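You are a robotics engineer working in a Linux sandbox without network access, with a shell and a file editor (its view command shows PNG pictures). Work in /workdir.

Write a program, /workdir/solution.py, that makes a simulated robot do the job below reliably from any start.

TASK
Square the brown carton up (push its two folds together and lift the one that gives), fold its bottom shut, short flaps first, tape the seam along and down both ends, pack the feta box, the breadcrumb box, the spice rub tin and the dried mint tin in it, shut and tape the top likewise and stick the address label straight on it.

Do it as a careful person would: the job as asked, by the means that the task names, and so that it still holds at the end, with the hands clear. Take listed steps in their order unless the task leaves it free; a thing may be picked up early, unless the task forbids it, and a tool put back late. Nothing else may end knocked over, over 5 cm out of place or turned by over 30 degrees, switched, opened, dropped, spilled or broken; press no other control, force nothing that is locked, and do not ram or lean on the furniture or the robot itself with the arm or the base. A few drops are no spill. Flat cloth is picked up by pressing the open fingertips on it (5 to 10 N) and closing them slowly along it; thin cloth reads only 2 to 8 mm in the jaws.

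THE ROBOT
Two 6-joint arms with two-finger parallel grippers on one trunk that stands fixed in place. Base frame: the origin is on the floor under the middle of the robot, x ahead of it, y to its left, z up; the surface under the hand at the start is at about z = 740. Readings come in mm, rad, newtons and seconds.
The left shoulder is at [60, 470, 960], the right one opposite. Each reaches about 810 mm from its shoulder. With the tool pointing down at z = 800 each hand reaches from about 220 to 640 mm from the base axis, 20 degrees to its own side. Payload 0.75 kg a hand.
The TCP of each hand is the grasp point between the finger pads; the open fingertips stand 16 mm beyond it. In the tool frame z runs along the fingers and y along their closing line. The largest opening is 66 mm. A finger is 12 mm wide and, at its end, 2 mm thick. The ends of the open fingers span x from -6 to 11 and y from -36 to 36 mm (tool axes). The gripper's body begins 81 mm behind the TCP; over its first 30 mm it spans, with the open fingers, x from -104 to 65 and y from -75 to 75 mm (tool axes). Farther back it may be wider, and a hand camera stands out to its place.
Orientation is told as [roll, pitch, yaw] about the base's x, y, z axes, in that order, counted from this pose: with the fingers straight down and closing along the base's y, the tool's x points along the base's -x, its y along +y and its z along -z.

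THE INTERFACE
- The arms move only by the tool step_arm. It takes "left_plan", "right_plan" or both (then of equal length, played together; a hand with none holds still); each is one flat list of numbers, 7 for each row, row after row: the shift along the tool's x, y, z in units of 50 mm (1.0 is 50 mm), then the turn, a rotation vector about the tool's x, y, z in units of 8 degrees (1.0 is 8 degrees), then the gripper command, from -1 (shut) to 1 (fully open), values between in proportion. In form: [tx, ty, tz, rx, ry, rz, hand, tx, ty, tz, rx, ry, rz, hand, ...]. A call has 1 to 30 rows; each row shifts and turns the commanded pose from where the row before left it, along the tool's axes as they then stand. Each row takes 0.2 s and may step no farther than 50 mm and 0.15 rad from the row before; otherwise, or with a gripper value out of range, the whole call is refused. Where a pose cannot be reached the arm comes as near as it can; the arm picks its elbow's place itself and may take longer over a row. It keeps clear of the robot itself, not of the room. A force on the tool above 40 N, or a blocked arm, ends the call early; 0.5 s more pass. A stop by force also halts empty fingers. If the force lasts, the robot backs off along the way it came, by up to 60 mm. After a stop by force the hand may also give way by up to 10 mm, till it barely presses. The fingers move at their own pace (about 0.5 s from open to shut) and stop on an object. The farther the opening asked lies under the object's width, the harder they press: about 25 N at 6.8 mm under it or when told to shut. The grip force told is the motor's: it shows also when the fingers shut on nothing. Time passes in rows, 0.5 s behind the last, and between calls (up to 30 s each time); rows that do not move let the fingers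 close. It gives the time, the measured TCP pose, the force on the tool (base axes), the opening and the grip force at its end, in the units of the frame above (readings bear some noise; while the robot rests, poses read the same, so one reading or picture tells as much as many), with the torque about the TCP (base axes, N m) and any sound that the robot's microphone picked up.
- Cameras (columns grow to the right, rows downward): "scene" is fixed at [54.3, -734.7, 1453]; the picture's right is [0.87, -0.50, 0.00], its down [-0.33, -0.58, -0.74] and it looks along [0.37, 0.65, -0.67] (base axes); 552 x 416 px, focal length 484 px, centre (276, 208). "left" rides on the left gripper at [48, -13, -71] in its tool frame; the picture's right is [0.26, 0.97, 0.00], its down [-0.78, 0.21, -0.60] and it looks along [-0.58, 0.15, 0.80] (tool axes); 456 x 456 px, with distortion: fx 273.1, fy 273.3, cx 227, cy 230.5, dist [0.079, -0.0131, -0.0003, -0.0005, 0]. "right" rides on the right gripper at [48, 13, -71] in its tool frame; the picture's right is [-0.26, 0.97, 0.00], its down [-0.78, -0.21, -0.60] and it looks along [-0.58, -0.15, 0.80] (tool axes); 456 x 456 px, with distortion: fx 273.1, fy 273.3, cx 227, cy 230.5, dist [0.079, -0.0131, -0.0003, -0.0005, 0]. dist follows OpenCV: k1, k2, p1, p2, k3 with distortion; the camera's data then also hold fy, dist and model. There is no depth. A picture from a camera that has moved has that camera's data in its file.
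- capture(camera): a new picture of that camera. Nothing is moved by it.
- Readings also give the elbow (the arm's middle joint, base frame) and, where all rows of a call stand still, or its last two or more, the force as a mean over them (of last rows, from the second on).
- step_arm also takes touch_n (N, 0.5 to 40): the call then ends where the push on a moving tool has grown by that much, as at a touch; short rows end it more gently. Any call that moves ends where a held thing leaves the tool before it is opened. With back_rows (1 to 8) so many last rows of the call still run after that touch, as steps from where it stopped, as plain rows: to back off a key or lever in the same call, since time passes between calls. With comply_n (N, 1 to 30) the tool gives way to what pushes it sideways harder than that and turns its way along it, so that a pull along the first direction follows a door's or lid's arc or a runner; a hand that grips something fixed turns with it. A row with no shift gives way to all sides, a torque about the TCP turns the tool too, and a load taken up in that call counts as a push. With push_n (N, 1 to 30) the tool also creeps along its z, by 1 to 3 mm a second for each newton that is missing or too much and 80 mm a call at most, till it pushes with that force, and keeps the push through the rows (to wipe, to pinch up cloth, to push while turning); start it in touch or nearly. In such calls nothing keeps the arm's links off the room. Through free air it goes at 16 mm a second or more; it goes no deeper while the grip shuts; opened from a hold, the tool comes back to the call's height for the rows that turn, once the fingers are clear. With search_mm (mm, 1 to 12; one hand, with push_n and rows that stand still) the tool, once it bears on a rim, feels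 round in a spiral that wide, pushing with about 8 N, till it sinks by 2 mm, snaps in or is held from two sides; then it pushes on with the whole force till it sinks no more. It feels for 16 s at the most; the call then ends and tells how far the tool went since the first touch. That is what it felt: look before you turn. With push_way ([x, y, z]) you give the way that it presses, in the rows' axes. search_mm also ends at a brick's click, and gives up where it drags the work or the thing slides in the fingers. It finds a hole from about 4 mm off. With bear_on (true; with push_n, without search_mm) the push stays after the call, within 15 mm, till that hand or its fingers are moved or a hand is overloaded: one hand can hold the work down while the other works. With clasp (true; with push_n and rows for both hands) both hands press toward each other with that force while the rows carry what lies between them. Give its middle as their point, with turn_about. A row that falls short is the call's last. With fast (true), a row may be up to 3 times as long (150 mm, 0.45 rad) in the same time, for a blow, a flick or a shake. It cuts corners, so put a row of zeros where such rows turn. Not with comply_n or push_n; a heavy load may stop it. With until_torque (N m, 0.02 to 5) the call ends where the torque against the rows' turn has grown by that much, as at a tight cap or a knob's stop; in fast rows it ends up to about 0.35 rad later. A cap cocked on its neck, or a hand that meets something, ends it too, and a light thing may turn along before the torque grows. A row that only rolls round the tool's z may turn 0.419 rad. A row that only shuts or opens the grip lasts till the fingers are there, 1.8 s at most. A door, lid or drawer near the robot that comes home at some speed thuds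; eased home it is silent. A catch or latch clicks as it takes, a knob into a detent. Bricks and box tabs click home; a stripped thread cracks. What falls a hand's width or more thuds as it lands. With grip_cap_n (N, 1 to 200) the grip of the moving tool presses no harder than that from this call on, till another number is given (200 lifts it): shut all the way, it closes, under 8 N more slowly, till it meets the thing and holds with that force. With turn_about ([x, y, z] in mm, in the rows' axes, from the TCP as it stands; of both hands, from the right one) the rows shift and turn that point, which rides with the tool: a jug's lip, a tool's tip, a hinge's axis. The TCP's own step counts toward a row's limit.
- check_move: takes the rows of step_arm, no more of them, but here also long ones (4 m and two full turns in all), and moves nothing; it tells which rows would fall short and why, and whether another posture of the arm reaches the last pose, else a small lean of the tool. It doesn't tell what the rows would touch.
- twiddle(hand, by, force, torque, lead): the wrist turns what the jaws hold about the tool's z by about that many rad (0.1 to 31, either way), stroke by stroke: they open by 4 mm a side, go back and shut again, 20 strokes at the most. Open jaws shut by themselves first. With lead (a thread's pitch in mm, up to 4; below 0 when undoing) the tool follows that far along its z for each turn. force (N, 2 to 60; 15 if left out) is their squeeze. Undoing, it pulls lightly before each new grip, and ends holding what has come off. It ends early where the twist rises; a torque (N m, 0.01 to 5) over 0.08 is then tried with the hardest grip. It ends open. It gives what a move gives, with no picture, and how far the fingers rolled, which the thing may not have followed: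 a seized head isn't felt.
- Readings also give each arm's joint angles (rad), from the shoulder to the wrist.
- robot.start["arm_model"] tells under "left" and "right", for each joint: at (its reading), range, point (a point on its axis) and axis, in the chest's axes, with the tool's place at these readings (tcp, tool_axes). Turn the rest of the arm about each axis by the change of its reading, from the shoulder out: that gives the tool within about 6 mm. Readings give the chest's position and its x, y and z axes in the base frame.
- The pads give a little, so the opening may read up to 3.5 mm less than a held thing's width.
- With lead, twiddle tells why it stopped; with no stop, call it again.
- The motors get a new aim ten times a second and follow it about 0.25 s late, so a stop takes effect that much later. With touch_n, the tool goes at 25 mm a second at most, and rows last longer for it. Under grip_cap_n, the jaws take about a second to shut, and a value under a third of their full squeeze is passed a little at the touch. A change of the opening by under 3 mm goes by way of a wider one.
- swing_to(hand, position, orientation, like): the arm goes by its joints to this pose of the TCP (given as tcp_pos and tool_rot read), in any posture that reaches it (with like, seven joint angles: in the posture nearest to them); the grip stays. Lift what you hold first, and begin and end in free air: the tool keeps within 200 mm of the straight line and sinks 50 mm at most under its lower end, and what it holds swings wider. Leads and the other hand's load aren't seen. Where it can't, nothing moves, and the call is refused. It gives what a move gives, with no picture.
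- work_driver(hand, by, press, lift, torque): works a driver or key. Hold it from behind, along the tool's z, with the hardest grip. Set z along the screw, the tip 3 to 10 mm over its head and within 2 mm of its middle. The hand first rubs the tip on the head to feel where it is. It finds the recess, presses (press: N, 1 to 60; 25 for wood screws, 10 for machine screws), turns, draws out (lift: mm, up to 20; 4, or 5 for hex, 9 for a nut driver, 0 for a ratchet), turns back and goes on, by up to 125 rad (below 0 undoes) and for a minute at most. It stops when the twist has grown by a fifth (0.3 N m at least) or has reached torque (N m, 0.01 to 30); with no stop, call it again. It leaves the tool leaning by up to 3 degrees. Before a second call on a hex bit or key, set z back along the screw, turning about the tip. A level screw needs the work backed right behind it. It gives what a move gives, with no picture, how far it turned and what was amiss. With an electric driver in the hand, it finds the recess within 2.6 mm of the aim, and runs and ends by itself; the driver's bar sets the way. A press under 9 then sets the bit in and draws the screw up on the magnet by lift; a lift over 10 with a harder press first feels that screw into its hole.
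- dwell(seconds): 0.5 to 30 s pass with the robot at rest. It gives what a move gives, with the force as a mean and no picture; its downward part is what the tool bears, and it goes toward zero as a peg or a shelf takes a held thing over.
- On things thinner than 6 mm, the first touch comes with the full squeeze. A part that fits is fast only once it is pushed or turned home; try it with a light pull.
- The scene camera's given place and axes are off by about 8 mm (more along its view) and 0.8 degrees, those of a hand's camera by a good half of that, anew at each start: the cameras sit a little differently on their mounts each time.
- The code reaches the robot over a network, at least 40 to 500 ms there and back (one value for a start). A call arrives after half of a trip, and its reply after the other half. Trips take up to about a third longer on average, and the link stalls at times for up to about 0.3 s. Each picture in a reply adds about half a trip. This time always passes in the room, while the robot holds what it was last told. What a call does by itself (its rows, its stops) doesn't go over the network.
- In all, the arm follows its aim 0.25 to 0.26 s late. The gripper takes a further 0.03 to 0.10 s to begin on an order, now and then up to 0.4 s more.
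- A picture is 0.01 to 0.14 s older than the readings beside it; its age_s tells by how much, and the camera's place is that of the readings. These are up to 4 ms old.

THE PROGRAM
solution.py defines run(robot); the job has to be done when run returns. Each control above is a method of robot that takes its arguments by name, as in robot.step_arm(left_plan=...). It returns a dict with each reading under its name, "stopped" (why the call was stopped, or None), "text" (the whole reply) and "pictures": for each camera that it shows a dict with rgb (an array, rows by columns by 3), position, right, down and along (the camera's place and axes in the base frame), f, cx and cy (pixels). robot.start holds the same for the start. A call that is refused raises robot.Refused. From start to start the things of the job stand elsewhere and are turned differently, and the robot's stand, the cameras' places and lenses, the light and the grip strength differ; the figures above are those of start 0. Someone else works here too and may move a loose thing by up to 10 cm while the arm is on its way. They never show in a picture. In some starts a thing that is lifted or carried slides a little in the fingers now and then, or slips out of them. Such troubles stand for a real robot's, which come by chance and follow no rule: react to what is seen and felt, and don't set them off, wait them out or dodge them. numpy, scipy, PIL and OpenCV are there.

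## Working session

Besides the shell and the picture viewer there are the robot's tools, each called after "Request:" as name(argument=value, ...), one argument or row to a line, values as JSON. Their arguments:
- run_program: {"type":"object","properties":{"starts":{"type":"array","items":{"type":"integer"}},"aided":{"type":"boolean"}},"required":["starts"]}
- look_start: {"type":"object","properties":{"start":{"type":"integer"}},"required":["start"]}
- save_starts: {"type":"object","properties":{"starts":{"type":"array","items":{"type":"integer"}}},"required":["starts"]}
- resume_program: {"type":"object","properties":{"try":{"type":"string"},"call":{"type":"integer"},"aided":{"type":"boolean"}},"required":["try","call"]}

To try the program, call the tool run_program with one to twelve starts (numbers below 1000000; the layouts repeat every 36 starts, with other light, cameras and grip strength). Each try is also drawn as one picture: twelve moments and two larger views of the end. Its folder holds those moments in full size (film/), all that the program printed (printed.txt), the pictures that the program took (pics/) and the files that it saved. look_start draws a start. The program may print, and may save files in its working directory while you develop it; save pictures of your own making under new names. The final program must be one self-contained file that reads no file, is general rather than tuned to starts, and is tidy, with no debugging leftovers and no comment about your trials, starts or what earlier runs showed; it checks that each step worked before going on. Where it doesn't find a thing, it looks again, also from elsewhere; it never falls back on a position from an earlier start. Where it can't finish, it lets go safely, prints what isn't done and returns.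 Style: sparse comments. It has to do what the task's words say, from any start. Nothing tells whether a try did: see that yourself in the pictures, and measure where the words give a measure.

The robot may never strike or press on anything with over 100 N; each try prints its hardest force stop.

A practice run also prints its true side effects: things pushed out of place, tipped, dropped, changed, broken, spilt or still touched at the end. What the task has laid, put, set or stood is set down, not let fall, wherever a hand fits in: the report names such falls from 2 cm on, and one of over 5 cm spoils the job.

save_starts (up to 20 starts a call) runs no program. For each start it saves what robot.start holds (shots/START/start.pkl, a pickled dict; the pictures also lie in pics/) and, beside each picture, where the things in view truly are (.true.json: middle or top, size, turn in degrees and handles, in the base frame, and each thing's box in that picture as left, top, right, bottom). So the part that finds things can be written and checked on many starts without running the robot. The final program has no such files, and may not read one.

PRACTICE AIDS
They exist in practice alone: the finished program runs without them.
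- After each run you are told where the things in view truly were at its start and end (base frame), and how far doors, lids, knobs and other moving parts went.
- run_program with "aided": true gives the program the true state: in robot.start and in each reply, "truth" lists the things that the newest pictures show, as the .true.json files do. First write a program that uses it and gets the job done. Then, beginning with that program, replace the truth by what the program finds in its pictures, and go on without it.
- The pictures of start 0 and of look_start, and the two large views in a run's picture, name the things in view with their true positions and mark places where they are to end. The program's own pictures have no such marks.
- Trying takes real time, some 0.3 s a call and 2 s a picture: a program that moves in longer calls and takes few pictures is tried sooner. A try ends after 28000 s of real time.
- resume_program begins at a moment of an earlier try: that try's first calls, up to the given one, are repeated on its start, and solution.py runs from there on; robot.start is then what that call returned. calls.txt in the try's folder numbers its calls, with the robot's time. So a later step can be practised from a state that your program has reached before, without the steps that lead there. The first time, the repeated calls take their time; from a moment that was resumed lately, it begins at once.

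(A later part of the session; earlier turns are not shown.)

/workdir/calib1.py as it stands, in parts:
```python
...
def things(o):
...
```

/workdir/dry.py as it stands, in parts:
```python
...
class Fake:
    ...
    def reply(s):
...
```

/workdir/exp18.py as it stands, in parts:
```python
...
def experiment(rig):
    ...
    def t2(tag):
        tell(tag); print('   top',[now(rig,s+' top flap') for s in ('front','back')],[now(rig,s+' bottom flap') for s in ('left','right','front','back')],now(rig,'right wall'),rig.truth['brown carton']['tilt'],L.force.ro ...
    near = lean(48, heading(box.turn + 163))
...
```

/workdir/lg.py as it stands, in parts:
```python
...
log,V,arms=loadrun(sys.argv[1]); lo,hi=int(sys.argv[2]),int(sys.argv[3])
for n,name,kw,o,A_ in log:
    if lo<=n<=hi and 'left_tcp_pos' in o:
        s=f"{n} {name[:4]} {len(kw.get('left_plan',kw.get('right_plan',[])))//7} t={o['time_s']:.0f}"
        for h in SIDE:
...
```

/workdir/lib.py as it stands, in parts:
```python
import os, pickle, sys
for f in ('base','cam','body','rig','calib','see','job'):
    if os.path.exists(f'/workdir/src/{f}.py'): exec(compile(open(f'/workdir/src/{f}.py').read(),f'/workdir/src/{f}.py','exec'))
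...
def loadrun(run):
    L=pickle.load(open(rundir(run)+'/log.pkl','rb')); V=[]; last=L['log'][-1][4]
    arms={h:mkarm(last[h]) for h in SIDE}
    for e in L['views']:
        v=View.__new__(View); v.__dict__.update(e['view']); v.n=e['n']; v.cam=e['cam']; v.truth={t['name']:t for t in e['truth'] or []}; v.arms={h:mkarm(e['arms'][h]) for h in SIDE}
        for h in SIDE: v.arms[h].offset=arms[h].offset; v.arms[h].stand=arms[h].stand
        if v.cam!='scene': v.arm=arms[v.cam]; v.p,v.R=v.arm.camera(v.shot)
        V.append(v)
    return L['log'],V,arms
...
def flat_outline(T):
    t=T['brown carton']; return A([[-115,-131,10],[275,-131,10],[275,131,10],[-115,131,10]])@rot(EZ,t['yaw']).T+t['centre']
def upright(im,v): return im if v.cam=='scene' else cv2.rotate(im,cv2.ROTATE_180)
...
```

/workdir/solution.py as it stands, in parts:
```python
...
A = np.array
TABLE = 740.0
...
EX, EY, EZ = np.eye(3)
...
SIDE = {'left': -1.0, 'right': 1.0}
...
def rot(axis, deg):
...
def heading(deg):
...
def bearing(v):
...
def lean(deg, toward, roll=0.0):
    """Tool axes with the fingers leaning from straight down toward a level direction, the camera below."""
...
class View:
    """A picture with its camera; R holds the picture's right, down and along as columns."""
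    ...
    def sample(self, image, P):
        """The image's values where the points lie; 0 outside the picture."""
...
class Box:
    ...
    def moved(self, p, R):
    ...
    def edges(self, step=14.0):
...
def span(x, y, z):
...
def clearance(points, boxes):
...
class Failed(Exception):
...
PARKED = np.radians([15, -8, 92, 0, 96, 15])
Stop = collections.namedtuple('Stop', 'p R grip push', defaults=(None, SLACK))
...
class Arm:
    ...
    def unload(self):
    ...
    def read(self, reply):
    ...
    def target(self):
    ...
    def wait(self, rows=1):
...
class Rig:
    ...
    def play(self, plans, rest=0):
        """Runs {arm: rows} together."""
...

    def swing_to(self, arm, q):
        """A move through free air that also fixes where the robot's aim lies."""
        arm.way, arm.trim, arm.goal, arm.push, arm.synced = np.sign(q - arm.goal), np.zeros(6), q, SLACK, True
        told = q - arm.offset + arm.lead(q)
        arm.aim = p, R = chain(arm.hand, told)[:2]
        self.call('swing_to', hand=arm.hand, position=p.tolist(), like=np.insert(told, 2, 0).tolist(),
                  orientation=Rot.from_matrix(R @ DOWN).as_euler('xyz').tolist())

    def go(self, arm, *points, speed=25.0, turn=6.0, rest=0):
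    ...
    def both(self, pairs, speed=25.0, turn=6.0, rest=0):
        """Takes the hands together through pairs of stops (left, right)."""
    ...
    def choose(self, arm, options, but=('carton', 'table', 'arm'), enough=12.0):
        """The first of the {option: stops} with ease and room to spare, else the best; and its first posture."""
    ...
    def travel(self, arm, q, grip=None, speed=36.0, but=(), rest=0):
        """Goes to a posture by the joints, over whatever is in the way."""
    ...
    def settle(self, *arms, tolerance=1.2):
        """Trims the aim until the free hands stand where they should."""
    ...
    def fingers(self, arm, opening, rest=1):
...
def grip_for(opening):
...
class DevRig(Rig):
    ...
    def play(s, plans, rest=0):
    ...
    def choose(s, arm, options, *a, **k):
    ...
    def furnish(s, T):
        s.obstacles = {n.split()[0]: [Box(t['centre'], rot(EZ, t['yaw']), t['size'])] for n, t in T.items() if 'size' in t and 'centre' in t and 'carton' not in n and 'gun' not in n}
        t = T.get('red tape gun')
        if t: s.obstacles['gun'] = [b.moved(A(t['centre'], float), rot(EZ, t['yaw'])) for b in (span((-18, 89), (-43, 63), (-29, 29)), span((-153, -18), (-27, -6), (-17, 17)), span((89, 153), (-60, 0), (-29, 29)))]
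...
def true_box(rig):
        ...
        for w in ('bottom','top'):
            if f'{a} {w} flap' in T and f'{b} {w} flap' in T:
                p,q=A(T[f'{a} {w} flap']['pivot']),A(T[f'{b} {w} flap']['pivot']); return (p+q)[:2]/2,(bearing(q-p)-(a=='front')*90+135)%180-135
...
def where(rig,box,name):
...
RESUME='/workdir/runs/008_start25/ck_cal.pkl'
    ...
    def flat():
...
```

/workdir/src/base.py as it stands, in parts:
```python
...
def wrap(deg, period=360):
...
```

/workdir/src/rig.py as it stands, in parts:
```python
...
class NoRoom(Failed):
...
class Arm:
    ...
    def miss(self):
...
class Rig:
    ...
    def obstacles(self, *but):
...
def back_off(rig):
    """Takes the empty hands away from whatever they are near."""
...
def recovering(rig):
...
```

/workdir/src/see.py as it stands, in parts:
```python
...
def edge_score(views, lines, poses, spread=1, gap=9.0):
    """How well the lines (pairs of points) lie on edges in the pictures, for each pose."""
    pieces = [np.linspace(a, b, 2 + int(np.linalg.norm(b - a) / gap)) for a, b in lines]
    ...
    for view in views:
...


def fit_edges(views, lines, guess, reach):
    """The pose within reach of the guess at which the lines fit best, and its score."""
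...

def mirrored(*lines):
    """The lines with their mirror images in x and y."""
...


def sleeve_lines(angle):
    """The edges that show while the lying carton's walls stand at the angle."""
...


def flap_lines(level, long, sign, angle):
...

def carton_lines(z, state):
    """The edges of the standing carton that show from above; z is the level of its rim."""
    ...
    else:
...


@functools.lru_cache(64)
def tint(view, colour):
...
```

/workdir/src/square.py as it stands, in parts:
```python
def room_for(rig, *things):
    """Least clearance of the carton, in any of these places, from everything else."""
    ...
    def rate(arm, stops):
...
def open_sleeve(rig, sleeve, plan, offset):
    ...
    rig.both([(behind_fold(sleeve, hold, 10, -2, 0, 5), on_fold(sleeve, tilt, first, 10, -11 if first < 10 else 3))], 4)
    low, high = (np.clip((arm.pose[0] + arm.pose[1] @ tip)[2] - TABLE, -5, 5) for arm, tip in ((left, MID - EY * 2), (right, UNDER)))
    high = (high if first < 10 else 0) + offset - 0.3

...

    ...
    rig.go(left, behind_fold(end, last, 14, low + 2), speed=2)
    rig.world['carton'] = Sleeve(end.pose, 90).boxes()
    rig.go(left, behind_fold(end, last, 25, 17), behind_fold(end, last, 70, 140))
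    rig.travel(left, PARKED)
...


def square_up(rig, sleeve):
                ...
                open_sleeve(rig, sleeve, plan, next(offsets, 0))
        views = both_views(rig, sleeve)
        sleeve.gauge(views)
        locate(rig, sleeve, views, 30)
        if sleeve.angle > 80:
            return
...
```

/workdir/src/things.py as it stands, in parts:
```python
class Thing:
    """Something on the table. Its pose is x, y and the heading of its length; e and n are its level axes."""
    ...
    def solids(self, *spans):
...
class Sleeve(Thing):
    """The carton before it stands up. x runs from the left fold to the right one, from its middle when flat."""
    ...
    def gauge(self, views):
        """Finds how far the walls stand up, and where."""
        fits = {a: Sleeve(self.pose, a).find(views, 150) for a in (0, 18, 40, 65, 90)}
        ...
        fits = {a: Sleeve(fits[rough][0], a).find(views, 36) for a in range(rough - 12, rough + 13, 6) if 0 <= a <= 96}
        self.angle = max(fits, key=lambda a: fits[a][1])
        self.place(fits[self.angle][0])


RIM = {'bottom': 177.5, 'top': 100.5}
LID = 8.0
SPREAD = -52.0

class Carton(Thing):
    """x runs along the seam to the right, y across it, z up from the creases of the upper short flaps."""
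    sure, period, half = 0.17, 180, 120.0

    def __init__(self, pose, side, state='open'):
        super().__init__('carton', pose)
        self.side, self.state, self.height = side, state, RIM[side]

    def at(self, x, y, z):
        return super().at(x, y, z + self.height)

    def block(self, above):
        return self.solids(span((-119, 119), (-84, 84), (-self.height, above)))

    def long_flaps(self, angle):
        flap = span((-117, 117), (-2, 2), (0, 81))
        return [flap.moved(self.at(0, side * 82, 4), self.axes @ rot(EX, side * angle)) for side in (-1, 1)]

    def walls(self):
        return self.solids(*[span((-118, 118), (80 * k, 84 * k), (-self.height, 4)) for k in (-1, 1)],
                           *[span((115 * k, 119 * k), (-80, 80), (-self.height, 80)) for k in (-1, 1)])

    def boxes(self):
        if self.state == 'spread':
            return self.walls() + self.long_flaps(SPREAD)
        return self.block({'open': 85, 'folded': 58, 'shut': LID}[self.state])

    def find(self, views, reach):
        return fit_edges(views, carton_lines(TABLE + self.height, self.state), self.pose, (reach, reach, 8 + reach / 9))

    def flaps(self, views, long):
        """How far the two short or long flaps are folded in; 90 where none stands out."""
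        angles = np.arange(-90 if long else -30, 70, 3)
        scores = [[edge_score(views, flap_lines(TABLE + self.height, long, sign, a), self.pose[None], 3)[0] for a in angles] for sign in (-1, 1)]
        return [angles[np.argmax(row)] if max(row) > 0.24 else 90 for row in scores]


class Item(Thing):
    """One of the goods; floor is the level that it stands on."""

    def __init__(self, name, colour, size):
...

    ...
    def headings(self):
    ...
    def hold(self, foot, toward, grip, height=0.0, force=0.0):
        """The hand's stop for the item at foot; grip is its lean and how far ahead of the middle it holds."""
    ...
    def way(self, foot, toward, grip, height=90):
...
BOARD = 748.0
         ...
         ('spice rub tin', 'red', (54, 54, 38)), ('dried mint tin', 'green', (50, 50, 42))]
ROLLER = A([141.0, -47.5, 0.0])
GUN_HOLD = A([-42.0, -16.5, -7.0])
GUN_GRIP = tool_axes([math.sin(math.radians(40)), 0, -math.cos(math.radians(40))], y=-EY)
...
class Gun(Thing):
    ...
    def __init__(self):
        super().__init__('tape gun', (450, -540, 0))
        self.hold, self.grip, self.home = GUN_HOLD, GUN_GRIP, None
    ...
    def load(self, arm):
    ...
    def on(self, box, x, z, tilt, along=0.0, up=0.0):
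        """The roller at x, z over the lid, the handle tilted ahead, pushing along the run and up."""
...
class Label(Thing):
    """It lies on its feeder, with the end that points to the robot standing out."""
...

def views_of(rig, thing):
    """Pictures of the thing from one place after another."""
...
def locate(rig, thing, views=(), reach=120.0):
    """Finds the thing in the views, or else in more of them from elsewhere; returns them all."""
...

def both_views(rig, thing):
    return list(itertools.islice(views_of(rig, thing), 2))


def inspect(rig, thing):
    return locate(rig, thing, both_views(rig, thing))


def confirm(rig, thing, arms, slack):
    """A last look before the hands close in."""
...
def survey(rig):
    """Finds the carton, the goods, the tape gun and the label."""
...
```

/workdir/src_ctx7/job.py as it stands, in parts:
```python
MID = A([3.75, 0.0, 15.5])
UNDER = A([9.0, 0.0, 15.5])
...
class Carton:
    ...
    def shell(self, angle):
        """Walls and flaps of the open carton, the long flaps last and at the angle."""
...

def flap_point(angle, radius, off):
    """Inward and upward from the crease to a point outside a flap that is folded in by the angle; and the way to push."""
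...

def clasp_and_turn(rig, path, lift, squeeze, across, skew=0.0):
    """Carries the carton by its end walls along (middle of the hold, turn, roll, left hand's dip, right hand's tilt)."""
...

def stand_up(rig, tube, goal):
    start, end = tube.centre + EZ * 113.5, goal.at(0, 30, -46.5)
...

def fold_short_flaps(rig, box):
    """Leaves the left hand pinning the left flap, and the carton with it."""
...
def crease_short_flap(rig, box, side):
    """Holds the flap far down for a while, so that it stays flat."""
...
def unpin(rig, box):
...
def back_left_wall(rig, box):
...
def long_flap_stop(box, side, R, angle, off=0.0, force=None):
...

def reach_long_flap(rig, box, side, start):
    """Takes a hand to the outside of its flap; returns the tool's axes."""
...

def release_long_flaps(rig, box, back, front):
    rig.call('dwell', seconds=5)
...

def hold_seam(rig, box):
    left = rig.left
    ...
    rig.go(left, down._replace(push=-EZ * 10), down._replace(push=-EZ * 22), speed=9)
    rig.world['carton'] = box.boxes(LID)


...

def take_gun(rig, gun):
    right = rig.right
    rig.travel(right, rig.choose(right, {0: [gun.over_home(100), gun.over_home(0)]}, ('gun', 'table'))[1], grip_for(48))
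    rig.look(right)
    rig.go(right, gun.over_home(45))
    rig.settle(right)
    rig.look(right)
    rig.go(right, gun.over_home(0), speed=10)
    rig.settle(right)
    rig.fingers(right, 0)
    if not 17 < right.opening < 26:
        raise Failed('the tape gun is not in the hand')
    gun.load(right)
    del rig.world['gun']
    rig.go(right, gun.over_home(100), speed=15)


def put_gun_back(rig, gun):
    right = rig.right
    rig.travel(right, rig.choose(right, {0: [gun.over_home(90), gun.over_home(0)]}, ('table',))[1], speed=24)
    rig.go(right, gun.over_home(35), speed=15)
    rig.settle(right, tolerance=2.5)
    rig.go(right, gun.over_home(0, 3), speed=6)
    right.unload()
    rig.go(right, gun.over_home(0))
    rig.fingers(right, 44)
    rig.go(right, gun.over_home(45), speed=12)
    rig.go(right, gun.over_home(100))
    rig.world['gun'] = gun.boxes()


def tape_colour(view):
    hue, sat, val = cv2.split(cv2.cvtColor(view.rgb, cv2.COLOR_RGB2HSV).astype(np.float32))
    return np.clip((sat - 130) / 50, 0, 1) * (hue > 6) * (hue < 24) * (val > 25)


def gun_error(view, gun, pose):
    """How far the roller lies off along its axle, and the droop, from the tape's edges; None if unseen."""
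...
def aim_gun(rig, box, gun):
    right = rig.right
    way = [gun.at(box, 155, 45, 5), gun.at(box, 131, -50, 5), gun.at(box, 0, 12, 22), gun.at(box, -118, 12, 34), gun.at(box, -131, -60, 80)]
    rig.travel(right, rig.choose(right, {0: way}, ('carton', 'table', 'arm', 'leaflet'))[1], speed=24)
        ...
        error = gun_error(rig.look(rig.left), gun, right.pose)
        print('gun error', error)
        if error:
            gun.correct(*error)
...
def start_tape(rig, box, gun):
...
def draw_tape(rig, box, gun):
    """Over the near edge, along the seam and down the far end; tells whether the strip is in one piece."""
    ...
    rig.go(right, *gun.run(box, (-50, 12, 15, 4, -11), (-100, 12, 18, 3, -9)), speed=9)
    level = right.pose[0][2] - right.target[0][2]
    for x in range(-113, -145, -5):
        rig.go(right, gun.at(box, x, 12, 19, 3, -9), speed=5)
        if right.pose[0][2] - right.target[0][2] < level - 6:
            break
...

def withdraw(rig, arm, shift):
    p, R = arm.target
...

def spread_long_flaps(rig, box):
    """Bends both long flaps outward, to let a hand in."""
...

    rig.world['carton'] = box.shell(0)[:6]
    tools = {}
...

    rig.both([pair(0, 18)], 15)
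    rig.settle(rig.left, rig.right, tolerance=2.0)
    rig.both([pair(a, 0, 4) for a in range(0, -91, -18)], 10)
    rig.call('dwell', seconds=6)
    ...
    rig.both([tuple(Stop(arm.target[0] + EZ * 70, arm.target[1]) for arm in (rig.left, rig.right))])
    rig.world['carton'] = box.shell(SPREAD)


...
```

```bash
cd /workdir; python3 - <<'E'
s=open('src/square.py').read()
s=s.replace("MID - EY * 2","MID + EY * 2")
open('src/square.py','w').write(s)
s=open('src/see.py').read()
a=s.index("def carton_lines"); b=s.index("@functools.lru_cache(64)")
s=s[:a]+'''def carton_lines(z, short, long):
    """The edges of the standing carton that show from above: its rim at level z, its flaps at these angles."""
    lines = [[(118 * i, 83 * j, z - 90), (118 * i, 83 * j, z - 4)] for i in (-1, 1) for j in (-1, 1)]
    for sign, a, b in zip((-1, 1), short, long):
        lines += list(flap_lines(z, False, sign, a)) if a < 75 else [[(117 * sign, -80, z + 5), (117 * sign, 80, z + 5)]]
        lines += list(flap_lines(z, True, sign, b)) if b < 75 else []
        lines += [] if -20 < b < 30 else [[(-114, 82.5 * sign, z + 6), (114, 82.5 * sign, z + 6)]]
    return A(lines)


'''+s[b:]
a=s.index("def mirrored"); b=s.index("def sleeve_lines")
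s=s[:a]+s[b:]
open('src/see.py','w').write(s)
s=open('src/things.py').read()
a=s.index("class Carton"); b=s.index("class Item")
s=s[:a]+'''class Carton(Thing):
    """x runs along the seam to the right, y across it, z up from the creases of the upper short flaps."""
    sure, period, half = 0.19, 180, 120.0

    def __init__(self, pose, side, short=0.0, long=0.0):
        super().__init__('carton', pose)
        self.side, self.height, self.short, self.long = side, RIM[side], [short] * 2, [long] * 2

    def at(self, x, y, z):
        return super().at(x, y, z + self.height)

    def block(self, above):
        return self.solids(span((-119, 119), (-84, 84), (-self.height, above)))

    def walls(self):
        walls = self.solids(*[span((-118, 118), (80 * k, 84 * k), (-self.height, 4)) for k in (-1, 1)],
                            *[span((115 * k, 119 * k), (-80, 80), (-self.height, 0)) for k in (-1, 1)])
        flap = span((-2, 2), (-80, 80), (0, 81))
        return walls + [flap.moved(self.at(117 * k, 0, 0), self.axes @ rot(EY, -k * a)) for k, a in zip((-1, 1), self.short)]

    def long_flaps(self):
        flap = span((-117, 117), (-2, 2), (0, 81))
        return [flap.moved(self.at(0, 82 * k, 4), self.axes @ rot(EX, k * a)) for k, a in zip((-1, 1), self.long)]

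    def boxes(self):
        return self.walls() + self.long_flaps()

    def find(self, views, reach):
        return fit_edges(views, carton_lines(TABLE + self.height, self.short, self.long), self.pose, (reach, reach, 8 + reach / 9))

    def flap_angle(self, views, long, sign):
        """90 if the flap doesn't stand out."""
        angles = np.arange(-90 if long else -30, 70, 3)
        scores = [edge_score(views, flap_lines(TABLE + self.height, long, sign, a), self.pose[None], 3)[0] for a in angles]
        return float(angles[np.argmax(scores)]) if max(scores) > 0.23 else 90.0

    def gauge(self, views):
        """Finds how the flaps stand, and the carton; returns how well that fits."""
        pose, score = self.find(views, 120)
        for short, long in ((0, 0), (0, SPREAD), (90, 0), (90, SPREAD), (90, 52), (90, 90)) if score < 0.24 else ():
            pose, score = max((pose, score), Carton(self.pose, self.side, short, long).find(views, 120), key=lambda fit: fit[1])
        if score > self.sure:
            self.place(pose)
            self.short, self.long = ([self.flap_angle(views, long, sign) for sign in (-1, 1)] for long in (False, True))
        return score


'''+s[b:]
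s=s.replace('''        """Finds how far the walls stand up, and where."""''','''        """Finds how far the walls stand up, and where; returns how well that fits."""''')
s=s.replace('''        self.angle = max(fits, key=lambda a: fits[a][1])
        self.place(fits[self.angle][0])
''','''        angle = max(fits, key=lambda a: fits[a][1])
        if fits[angle][1] > self.sure:
            self.angle = angle
            self.place(fits[angle][0])
        return fits[angle][1]
''')
s=s.replace('''def both_views(rig, thing):
    return list(itertools.islice(views_of(rig, thing), 2))


def inspect(rig, thing):
    return locate(rig, thing, both_views(rig, thing))
''','''def inspect(rig, *states):
    """Looks at the carton from two sides at least; returns the one of these states that it is in, and the views."""
    views, rig.world['carton'] = [], [box for state in states for box in state.boxes()]
    for view in views_of(rig, states[0]):
        views.append(view)
        if len(views) > 1:
            scores = [state.gauge(views) for state in states]
            best = states[np.argmax(scores)]
            if max(scores) > best.sure and best.sight(views, 12):
                rig.world['carton'] = best.boxes()
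                return best, views
    raise Failed('the carton is not in sight')
''')
open('src/things.py','w').write(s)
s=open('src/square.py').read()
s=s.replace('''        views = both_views(rig, sleeve)
        sleeve.gauge(views)
        locate(rig, sleeve, views, 30)
''','''        inspect(rig, sleeve)
''')
s=s.replace('''    rig.world['carton'] = Sleeve(end.pose, 90).boxes()
''','''    sleeve.angle = 90.0
    rig.world['carton'] = sleeve.boxes()
''')
open('src/square.py','w').write(s)

j=open('src/job.py').read()
def part(a,b): return j[j.index(a):j.index(b)]
carry=part("def clasp_and_turn","def stand_up")+'''def work_place(rig):
    places = [(415 - 0.3 * k, -225 - k, -50) for k in range(0, 61, 10)]
    return max(places, key=lambda pose: min(14, room_for(rig, Carton(pose, 'top', 90, 90))))


def stand_up(rig, sleeve):
    """Sets the squared carton on its top flaps, bottom up."""
    for _ in range(3):
        box = Carton(work_place(rig), 'bottom')
        start, end = sleeve.at(-79, 0, 113.5), box.at(0, 30, -46.5)
        middle = (start + end) / 2 * [1, 1, 0] + EZ * (TABLE + 205)
        with recovering(rig):
            path = [(start, sleeve.turn, 0, 24, 10), (middle, (sleeve.turn + box.turn) / 2, -50, 0, 15), (end, box.turn, -90, 10, 26)]
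            clasp_and_turn(rig, path, (70, 30), 12, 90, 6)
        if inspect(rig, box, sleeve)[0] is box:
            return box
        if sleeve.angle < 80:
            square_up(rig, sleeve)
    raise Failed('the carton does not stand up')


def turn_over(rig, box):
    for _ in range(3):
        goal = Carton(work_place(rig), 'top')
        start, end = box.at(0, 0, -70), goal.at(0, 0, -23)
        middle = (start + end) / 2 * [1, 1, 0] + EZ * (TABLE + 210)
        with recovering(rig):
            clasp_and_turn(rig, [(start, box.turn, 0, 20, 26), (middle, -70, 90, 0, 0), (end, goal.turn, 180, 20, -26)], (70, 90), 15, 0)
        if inspect(rig, goal, box)[0] is goal:
            return goal
    raise Failed('the carton is not turned over')
'''
open('src/carry.py','w').write(carry)
fold=part("def flap_point","def clasp_and_turn")+part("def fold_short_flaps","def reach_long_flap")+part("def reach_long_flap","def release_long_flaps")+'''def fold_long_flaps(rig, box):
    """Both at once, so that the carton stays where it is."""
    rig.world['flaps'] = box.long_flaps() + box.block(LID)
    try:
        front, back = [reach_long_flap(rig, box, side, start) for side, start in zip((-1, 1), box.long)]
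    finally:
        del rig.world['flaps']

    def pair(angles, *args):
        return long_flap_stop(box, 1, back, angles[1], *args), long_flap_stop(box, -1, front, angles[0], *args)

    rig.both([pair(np.maximum(box.long, a)) for a in np.linspace(min(box.long), 30, 7)], 10)
    if max(abs(arm.miss @ box.n) for arm in (rig.left, rig.right)) > 18:
        rig.both([pair(box.long, 22, 0)], 10)
        raise Failed('the long flaps are stuck')
    rig.both([pair(np.maximum(box.long, a)) for a in np.linspace(38, 90, 7)], 10)
    rig.call('dwell', seconds=5)
    rig.both([pair((a, a), 5, 0) for a in range(88, 40, -9)], 9)
    rig.both([tuple(Stop(arm.target[0] + EZ * 40 + box.e * s, arm.target[1]) for arm, s in ((rig.left, -20), (rig.right, 90)))])
    box.long = [52.0] * 2


def flatten_short_flaps(rig, box):
    rig.world['carton'], rig.world['flaps'] = box.block(85), box.long_flaps()
    try:
        fold_short_flaps(rig, box)
        crease_short_flap(rig, box, 1)
        unpin(rig, box)
        back_left_wall(rig, box)
        crease_short_flap(rig, box, -1)
        withdraw(rig, rig.left, -box.e * 30)
    finally:
        del rig.world['flaps']
    box.short = [90.0] * 2


def fold_flaps(rig, box):
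    for _ in range(4):
        if max(box.long) < 15:
            with recovering(rig):
                flatten_short_flaps(rig, box)
            inspect(rig, box)
        if min(box.short) > 75:
            with recovering(rig):
                fold_long_flaps(rig, box)
            inspect(rig, box)
            if min(box.long) > 30:
                return
    raise Failed(f'the {box.side} flaps do not fold')


'''+part("def spread_long_flaps","class Item")
fold=fold.replace("rig.world['carton'] = box.shell(0)[:6]","rig.world['carton'] = box.walls()").replace("    rig.world['carton'] = box.shell(SPREAD)\n","    box.long = [SPREAD] * 2\n")
fold=fold.replace("rig.both([pair(0, 18)], 15)\n    rig.settle(rig.left, rig.right, tolerance=2.0)\n    rig.both([pair(a, 0, 4)","rig.both([pair(0, 18)], 15)\n    rig.settle(rig.left, rig.right, tolerance=2.0)\n    rig.both([pair(a, 0, 4)")
fold+='''def open_wide(rig, box):
    for _ in range(3):
        with recovering(rig):
            spread_long_flaps(rig, box)
        inspect(rig, box)
        if max(box.long) < -35:
            return
    raise Failed('the long flaps do not stay out of the way')
'''
open('src/fold.py','w').write(fold)
tape=part("def hold_seam","ROLLER = ").replace("    rig.world['carton'] = box.boxes(LID)\n","    if left.miss[2] > 10:\n        raise Failed('the flaps do not go flat')\n    rig.world['carton'] = box.block(LID)\n")+'''def take_gun(rig, gun):
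    right = rig.right
    gun.hold, gun.grip = GUN_HOLD, GUN_GRIP
    rig.travel(right, rig.choose(right, {0: [gun.over(100), gun.over(0)]}, (gun.name, 'table'))[1], grip_for(48))
    confirm(rig, gun, [right], 30)
    rig.go(right, gun.over(45))
    rig.settle(right)
    confirm(rig, gun, [right], 14)
    gun.home = gun.pose if gun.home is None else gun.home
    rig.go(right, gun.over(0), speed=10)
    rig.settle(right)
    rig.fingers(right, 0)
    if not 17 < right.opening < 26:
        rig.fingers(right, 48)
        raise Failed('the tape gun is not in the hand')
    gun.load(right)
    del rig.world[gun.name]
    rig.go(right, gun.over(100), speed=15)


def put_gun_back(rig, gun):
    right = rig.right
    gun.place(gun.home)
    rig.travel(right, rig.choose(right, {0: [gun.over(90), gun.over(0)]}, ('table',))[1], speed=24)
    rig.go(right, gun.over(35), speed=15)
    rig.settle(right, tolerance=2.5)
    with contextlib.suppress(Stopped):
        rig.go(right, gun.over(0, 3), speed=6)
    right.unload()
    rig.world[gun.name] = gun.boxes()
    rig.play({right: right.wait(2)})
    rig.fingers(right, 44)
    rig.go(right, gun.over(45), speed=12)
    rig.go(right, gun.over(100))


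'''+part("def tape_colour","def withdraw").replace("gun.at(box","gun.on(box").replace("        print('gun error', error)\n","").replace("level = right.pose[0][2] - right.target[0][2]","level = right.miss[2]").replace("if right.pose[0][2] - right.target[0][2] < level - 6","if right.miss[2] < level - 6")+'''def tear_off(rig, box, gun):
    """Lifts the gun from wherever it got stuck, which cuts the tape."""
    p, R = rig.right.target
    x, _, z = (p + R @ rig.right.tip - box.at(0, 0, LID)) @ box.axes
    if abs(x) < 200 and z < 40:
        x = x + 25 * np.sign(x) * (z < 5)
        rig.go(rig.right, *gun.run(box, (x, z, 20 if x > -110 else 55), (x, 45, 45), (x - 25, 130, 45)), speed=10, turn=4)


def tape_cover(views, box):
    """How much of the seam shows tape on both its sides."""
    points = A([[box.at(x, y, LID) for x in range(-105, 106, 10)] for y in (-9, 9)])
    return (np.max([view.sample(tape_colour(view), points) for view in views], 0).min(0) > 0.5).mean()


def lay_strip(rig, box, gun):
    hold_seam(rig, box)
    take_gun(rig, gun)
    aim_gun(rig, box, gun)
    try:
        start_tape(rig, box, gun)
        return draw_tape(rig, box, gun)
    except Failed:
        if rig.right.opening > 12:
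            tear_off(rig, box, gun)
        raise


def tape_seam(rig, box, gun):
    for _ in range(6):
        whole = False
        with recovering(rig):
            whole = lay_strip(rig, box, gun)
            withdraw(rig, rig.left, EZ * 60 - box.e * 30)
            rig.travel(rig.left, PARKED, 1.0)
        for _ in range(3):
            if rig.right.load:
                with recovering(rig):
                    put_gun_back(rig, gun)
        locate(rig, gun, reach=300)
        box.long = [90.0] * 2 if whole else box.long
        views = inspect(rig, box)[1]
        if whole and min(box.long) > 75 and tape_cover(views, box) > 0.85:
            return
    raise Failed(f'the {box.side} seam is not taped')
'''
open('src/tape.py','w').write(tape)
E
cat > src/pack.py <<'E'
PLACES = [(-32, 0), (-32, 36), (49, 0), (49, 38)]


def floor_at(rig, point):
    return BOARD if clearance(A([[point[0], point[1], TABLE + 4]]), rig.world['board']) < -3 else TABLE


def pick_up(rig, arm, item, toward, grip):
    rig.travel(arm, rig.choose(arm, {0: item.way(item.foot, toward, grip)}, (item.name, 'table'))[1], 1.0)
    toward -= item.turn
    for height, slack in ((36, 30), (0, 12)):
        confirm(rig, item, [arm], slack)
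        item.floor = floor_at(rig, item.centre)
        rig.go(arm, item.hold(item.foot, item.turn + toward, grip, height), speed=18 if height else 10)
        if height:
            rig.settle(arm)
    rig.fingers(arm, 0)
    if abs(arm.opening - item.size[1] + 1) > 5:
        rig.fingers(arm, 66)
        raise Failed(f'the {item.name} is not in the hand')
    p, R = arm.target
    arm.load, arm.held = (0.12, A([0, 0, 15.0])), (item.boxes()[0].edges() - p) @ R
    del rig.world[item.name]
    rig.go(arm, item.hold(item.foot, item.turn + toward, grip, 70), speed=18)


def set_down(rig, arm, item, foot, toward, grip, approach=(EZ * 70, EZ * 14)):
    """Lowers the item by the offsets in approach to its place, and lets go."""
    stops = [item.hold(foot + offset, toward, grip) for offset in approach]
    rig.travel(arm, rig.choose(arm, {0: stops}, ('table', 'carton'))[1], speed=30)
    rig.look(arm)
    for stop in stops[1:]:
        rig.go(arm, stop, speed=18)
        rig.settle(arm, tolerance=1.6)
    rig.go(arm, item.hold(foot, toward, grip, -1, 4), speed=5)
    if arm.miss[2] > 12:
        rig.go(arm, stops[1], speed=12)
        raise Failed(f'the {item.name} does not go down')
    arm.unload()
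    rig.go(arm, item.hold(foot, toward, grip)._replace(grip=1.0), rest=2)
    item.place((foot[0], foot[1], toward))
    item.floor = foot[2]
    rig.world[item.name] = item.boxes()
    rig.go(arm, item.hold(foot, toward, grip, 25), stops[0], speed=15)


def reaches(rig, arm, item, foot, toward, grip, height=90):
    return rig.rate(arm, item.way(foot, toward, grip, height), (item.name, 'table', 'arm'))[0]


def relay(rig, item, grips):
    """The left hand sets the item where the right one can take it."""
    left, right = rig.left, rig.right
    takes = []
    for k in (0, 15, -15, 30):
        takes += [(k, h) for h in item.headings() if reaches(rig, left, item, item.foot, h, (k, 0)) > 8][:1]
    spots = []
    for x, y in itertools.product((305, 330, 360, 400, 440), range(-90, 121, 15)):
        spot = A([x, y, floor_at(rig, (x, y))])
        edge = np.min(np.abs(np.abs((spot - rig.world['board'][0].centre) @ rig.world['board'][0].axes)[:2].max() - 105))
        free = min(clearance(spot[None] + EZ * 20, rig.obstacles(item.name, 'board')), edge + 8)
        if free > item.size[0] / 2 + 16:
            spots.append((abs(y - 20) + x - 3 * min(free, 80), *spot))
    for spot, h in itertools.product([A(spot[1:]) for spot in sorted(spots)], (60, 90, 30, 120, 0)):
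        if reaches(rig, right, item, spot, h, grips[0]) > 10:
            for (k, toward), end in itertools.product(takes, [h + 180, h] + [h - 90, h - 135] * item.round):
                if reaches(rig, left, item, spot, end, (k, 0), 70) > 10:
                    rig.travel(right, PARKED)
                    item.grip = k, 0
                    pick_up(rig, left, item, toward, item.grip)
                    set_down(rig, left, item, spot, end, item.grip)
                    item.place((spot[0], spot[1], h))
                    return
    raise NoRoom(f'there is no place to hand the {item.name} over')


def fetch(rig, item, foot, toward):
    """Takes the item in the right hand, in a way that suits its place in the carton; else brings it nearer."""
    right = rig.right
    options = [(k, 0) for k in (0, 8, 13, 18)] if item.round else [(k, d) for d in (0, 12, 20, 26) for k in (0, 8, 15)]
    rated = [(reaches(rig, right, item, foot, toward, grip, 60), grip) for grip in options]
    grips = [grip for score, grip in sorted(rated, key=lambda pair: -min(pair[0], 11)) if score > max(rated)[0] - 4 or score > 8]
    for grip, h in itertools.product(grips[:4], item.headings()):
        if reaches(rig, right, item, item.foot, h, grip) > 8:
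            rig.travel(rig.left, PARKED)
            item.grip = grip
            return pick_up(rig, right, item, h, grip)
    relay(rig, item, grips)


def pack(rig, box, item, y, height):
    """Sets the item in the carton, y from its middle and at a height over its floor."""
    left, right = rig.left, rig.right
    rim = RIM['top'] - 4 - height
    for _ in range(9):
        foot, toward, inward = box.at(0, y, -rim), box.turn + 90, -np.sign(y) * box.n
        with recovering(rig):
            if left.load:
                set_down(rig, left, item, item.foot, item.turn, item.grip)
            if not right.load:
                fetch(rig, item, foot, toward)
            if right.load:
                over = [EZ * (rim + 85) + inward * 14, EZ * (rim + 14) + inward * 14, EZ * (rim - 6) + inward * 12, EZ * (rim - 10)]
                set_down(rig, right, item, foot, toward, item.grip, over + [EZ * 12] * int(rim > 30))
                locate(rig, item, [rig.look(right)], 60)
                if math.dist(item.foot, foot) < 20:
                    return
            elif item.name in rig.world:
                continue
        if not left.load and not right.load:
            item.floor = floor_at(rig, item.centre)
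            locate(rig, item, reach=200)
        inspect(rig, box)
    raise Failed(f'the {item.name} is not in the carton')
E
cat > src/label.py <<'E'
def take_label(rig, label):
    """Pinches the end that stands out of the feeder and peels the label off; returns the hand's roll."""
    left = rig.left

    def stop(roll, k, along, up, opening):
        return at(label.at(along - 57, 0, label.height + up), lean(k, label.e, roll), grip_for(opening), tip=MID)

    ways = {(roll, k): [stop(roll, k, -45, 25, 32), stop(roll, k, -15, -2, 32), stop(roll, k, 16, -2, 32), stop(roll, k, 10, 110, 0)]
            for k in (72, 64, 56) for roll in (90, -90)}
    (roll, k), q = rig.choose(left, ways, (label.name, 'arm'))
    rig.travel(left, q, grip_for(32))
    rig.look(left)
    rig.go(left, stop(roll, k, -15, -2, 32), speed=15)
    rig.settle(left)
    rig.look(left)
    rig.go(left, stop(roll, k, 16, -2, 32), speed=8)
    rig.settle(left)
    rig.fingers(left, 0)
    rig.go(left, *[stop(roll, k, along, up, 0) for along, up in ((14, 15), (10, 45), (10, 80), (0, 120))], speed=6)
    rig.look(left)
    return roll


def lay_label(rig, box, roll):
    """The far end goes down first; the right hand holds the label while the left lets go, then wipes it flat."""
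    left, right = rig.left, rig.right

    def lower(k, x, z, opening=0):
        return at(box.at(x, 0, LID + z), lean(k, box.e, roll), grip_for(opening), tip=MID)

    def press(x, z, opening, force=0):
        return at(box.at(x, 0, LID + z), lean(18, -box.e), grip_for(opening), -EZ * force, UNDER)

    k, q = rig.choose(left, {k: [lower(k, -24, 110), lower(k, -41, 5), lower(k, -90, 25)] for k in (72, 66)})
    rig.travel(left, q, speed=24)
    rig.go(left, lower(k, -24, 70), speed=12)
    rig.settle(left, tolerance=1.5)
    rig.look(left)
    rig.go(left, *[lower(k, 57 - math.sqrt(97 ** 2 - z * z), z) for z in (52, 40, 28, 16, 6)], speed=5)
    rig.settle(left, tolerance=1.5)
    rig.look(left)
    rig.travel(right, rig.choose(right, {0: [press(40, 40, 40), press(40, 0, 40), press(-48, 0, 40)]})[1], grip_for(40))
    rig.settle(right, tolerance=2.0)
    rig.look(right)
    rig.go(right, press(10, 20, 40), press(10, 0, 40, 8), press(48, 0, 40, 8), press(48, 12, 40), press(0, 12, 40), press(0, 0, 40, 8), speed=8)
    rig.look(right)
    rig.go(left, lower(k, -41, 8, 10), rest=2)
    rig.go(left, lower(k, -75, 10, 10), lower(k, -130, 45, 10), speed=6)
    rig.look(right)
    rig.travel(left, PARKED, but=['carton'])
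    rig.go(right, press(-52, 0, 40, 8), press(-52, 15, 40), press(0, 15, 0), press(0, 0, 0, 8), press(-52, 0, 0, 8), press(-52, 15, 0),
           press(0, 15, 0), press(0, 0, 0, 8), press(50, 0, 0, 8), press(50, 60, 0), speed=10)


def stick_label(rig, box, label):
    rig.travel(rig.right, PARKED)
    locate(rig, label)
    lay_label(rig, box, take_label(rig, label))
    stuck = Label(box.pose, box.height + LID)
    stuck.boxes = list
    views = inspect(rig, box)[1]
    if not stuck.sight(views, 60) or abs(stuck.turn - box.turn) > 8:
        raise Failed('the label is not straight on the carton')
E
cat > src/main.py <<'E'
class Job:
    def __init__(self, rig):
        self.rig, self.sleeve, self.box, self.goods, self.gun, self.label = rig, None, None, [], None, None

    def look_round(self):
        self.sleeve, self.goods, self.gun, self.label = survey(self.rig)

    def square(self):
        square_up(self.rig, self.sleeve)

    def stand(self):
        self.box = stand_up(self.rig, self.sleeve)

    def fold(self):
        fold_flaps(self.rig, self.box)

    def tape(self):
        tape_seam(self.rig, self.box, self.gun)

    def turn(self):
        self.box = turn_over(self.rig, self.box)
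        open_wide(self.rig, self.box)

    def fill(self):
        for item, place in zip(self.goods, PLACES):
            pack(self.rig, self.box, item, *place)
        for item in self.goods:
            del self.rig.world[item.name]
        inspect(self.rig, self.box)

    def address(self):
        stick_label(self.rig, self.box, self.label)

    def steps(self):
        return [('finding the things', self.look_round), ('squaring the carton up', self.square), ('standing it bottom up', self.stand),
                ('folding the bottom', self.fold), ('taping the bottom', self.tape), ('turning the carton over', self.turn),
                ('packing the goods', self.fill), ('folding the top', self.fold), ('taping the top', self.tape),
                ('sticking the label on', self.address)]

    def clear_hands(self):
        rig = self.rig
        with contextlib.suppress(Failed):
            if rig.right.load and self.gun.name not in rig.world:
                put_gun_back(rig, self.gun)
            for arm, item in itertools.product(rig.arms.values(), self.goods):
                if arm.load and item.name not in rig.world:
                    set_down(rig, arm, item, item.foot, item.turn, item.grip)
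        back_off(rig)
        for arm in rig.arms.values():
            with contextlib.suppress(Failed):
                rig.travel(arm, PARKED)


def run(robot):
    job = Job(Rig(robot))
    steps = job.steps()
    try:
        while steps:
            steps[0][1]()
            steps.pop(0)
    except Failed as reason:
        print(f'Stopped because {reason}. Not done: {", ".join(name for name, _ in steps)}.')
    job.clear_hands()
E
mv src/job.py src_ctx7/job_old.py
cat > src/dev.py <<'E'
import pickle, time, os, sys, traceback
np.set_printoptions(suppress=True, linewidth=170, precision=2)
def dump(o):
    if isinstance(o, Box): return ('BOX', o.centre, o.axes, o.half*2)
    if isinstance(o, Thing): return ('THING', type(o).__name__, {k: x for k, x in o.__dict__.items()})
    if isinstance(o, list): return [dump(x) for x in o]
    if isinstance(o, dict): return {k: dump(x) for k, x in o.items()}
    return o
def undump(o):
    if isinstance(o, tuple) and o and isinstance(o[0], str) and o[0] == 'BOX': return Box(*o[1:])
    if isinstance(o, tuple) and o and isinstance(o[0], str) and o[0] == 'THING':
        C = globals()[o[1]]; t = C.__new__(C); t.__dict__.update(o[2]); return t
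    if isinstance(o, list): return [undump(x) for x in o]
    if isinstance(o, dict): return {k: undump(x) for k, x in o.items()}
    return o
class DevRig(Rig):
    checks = False
    def __init__(s, robot):
        Rig.__init__(s, robot); s.n = 0; s.log = []; s.views = []; s.truth = {}; s.note(robot.start)
    def note(s, o):
        for t in o.get('truth') or []: s.truth[t['name']] = t
    def call(s, name, **kw):
        s.n += 1
        o = Rig.call(s, name, **kw); s.note(o)
        f = sys._getframe(1); st = []
        while f and len(st) < 7: st.append(f.f_code.co_name); f = f.f_back
        who = [x for x in st if x not in ('play', 'go', 'both', 'settle', 'look', 'travel', 'fingers', 'swing_to', '<listcomp>', '<genexpr>', 'look_at', 'views_of', 'wrapper')][:1]
        s.log.append((s.n, name, kw, {k: v for k, v in o.items() if k != 'pictures'}, {h: dict(a.__dict__) for h, a in s.arms.items()}, who))
        if o.get('stopped'): print(s.n, 'STOP', who, o['stopped'][:110])
        if o.get('heard') and set(str(o['heard']).replace(',', ' ').split()) - {'rip'}: print(s.n, 'SOUND', who, o['heard'])
        return o
    def look(s, arm):
        v = Rig.look(s, arm); s.keep(v, arm.hand); return v
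    def keep(s, v, cam):
        v.n = s.n; s.views.append(dict(n=s.n, cam=cam, who=s.log[-1][5], view={k: x for k, x in v.__dict__.items() if k != 'arm'}, truth=s.log[-1][3].get('truth'), arms={h: dict(a.__dict__) for h, a in s.arms.items()}))
    def scene(s):
        v = View(s.call('capture', camera='scene')['pictures']['scene']); s.keep(v, 'scene'); return v
    def mark(s, job, k):
        pickle.dump(dict(n=s.n, step=k, truth=s.truth, world=dump(s.world), job=dump({a: b for a, b in job.__dict__.items() if a != 'rig'}), **{h: a.__dict__ for h, a in s.arms.items()}), open(f'ck_{k}.pkl', 'wb'))
    def restore(s, job, path):
        st = pickle.load(open(path, 'rb')); s.n = st['n']; s.truth = {**st['truth'], **s.truth}; s.world = undump(st['world']); job.__dict__.update(undump(st['job']))
        for h in SIDE: s.arms[h].__dict__.update(st[h])
        return st['step']
    def save(s):
        pickle.dump(dict(log=s.log, views=s.views), open('log.pkl', 'wb'))
def true_pose(rig, thing):
    T = rig.truth; t = T.get({'carton': 'brown carton', 'tape gun': 'red tape gun'}.get(thing.name, thing.name))
    if isinstance(thing, Carton):
        T = {t['name'][13:]: t for t in rig.log[-1][3].get('truth') or [] if 'brown carton' in t['name']}
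        for (a, b), w in itertools.product((('left', 'right'), ('front', 'back')), ('bottom', 'top')):
            if f'{a} {w} flap' in T and f'{b} {w} flap' in T:
                p, q = A(T[f'{a} {w} flap']['pivot']), A(T[f'{b} {w} flap']['pivot']); return A([*(p+q)[:2]/2, bearing(q-p)-(a == 'front')*90])
        return None
    if not t: return None
    if isinstance(thing, Sleeve): return A([*(A(t['centre'])+79*heading(t['yaw']))[:2], t['yaw']])
    return A([*t['centre'][:2], t['yaw']+90*(t['size'][0] < t['size'][1])])
def spy(rig):
    for C in (Sleeve, Carton, Item, Gun, Label):
        def wrapper(self, views, reach, find=C.find):
            r = find(self, views, reach); self.score = r[1]; return r
        C.find = wrapper
    def sight(self, views, reach, old=Thing.sight):
        ok = old(self, views, reach); t = true_pose(rig, self); e = None if t is None else self.pose-t
        extra = [self.angle] if isinstance(self, Sleeve) else [self.short, self.long] if isinstance(self, Carton) else []
        if isinstance(self, (Sleeve, Carton)): extra += [round(x['now']) for n, x in sorted(rig.truth.items()) if 'now' in x and (getattr(self, 'side', 'right wall')) in n]
        print(rig.n, 'see' if ok else 'MISS', self.name, len(views), f'{self.score:.2f}', self.pose.round(), f'mv={self.moved:.0f}', '' if e is None else f'err={e[0]:.0f},{e[1]:.0f},{wrap(e[2], self.period) * bool(self.half):.1f}', *extra)
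        return ok
    Thing.sight = sight
def run(robot):
    rig = DevRig(robot); job = Job(rig); spy(rig); first = 0; t0 = time.time()
    if globals().get('RESUME'): first = rig.restore(job, RESUME)
    try:
        for k, (name, step) in enumerate(job.steps()):
            if first <= k < globals().get('LAST', 99):
                globals().get('STEP', {}).get(k, lambda job: step())(job); rig.mark(job, k+1); print('DONE', k, name, 'call', rig.n, 't', round(rig.reply['time_s']), 'real', round(time.time()-t0))
    except Failed: traceback.print_exc(file=sys.stdout, limit=-3)
    except Exception: traceback.print_exc(file=sys.stdout, limit=-4); rig.save(); return
    try:
        if not globals().get('STAY'): job.clear_hands()
    finally: rig.save()
E
cat > mk.sh <<'E'
#!/bin/bash
cd /workdir; for f in base cam body rig calib see things square carry fold tape pack label main $2; do cat src/$f.py; echo; echo; done > solution.py
[ "$1" = final ] || { cat src/dev.py >> solution.py; echo -e "$1" >> solution.py; }
python3 -m py_compile solution.py
E
sed -i "s/for f in ('base','cam','body','rig','calib','see','job'):/for f in 'base cam body rig calib see things square carry fold tape pack label main dev'.split():/; s/v.n=e\['n'\];/v.n=e['n']; v.who=e.get('who');/" lib.py
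sed -i 's/for n,name,kw,o,A_ in log:/for n,name,kw,o,A_,*who in log:/; s/s=f"{n} {name\[:4\]}/s=f"{n} {who[0][0][:9] if who and who[0] else name[:4]}/' lg.py
./mk.sh ''; python3 -m pyflakes solution.py 2>&1 | head; wc -l solution.py
```

```text
python3.13: No module named pyflakes
2153 solution.py
```

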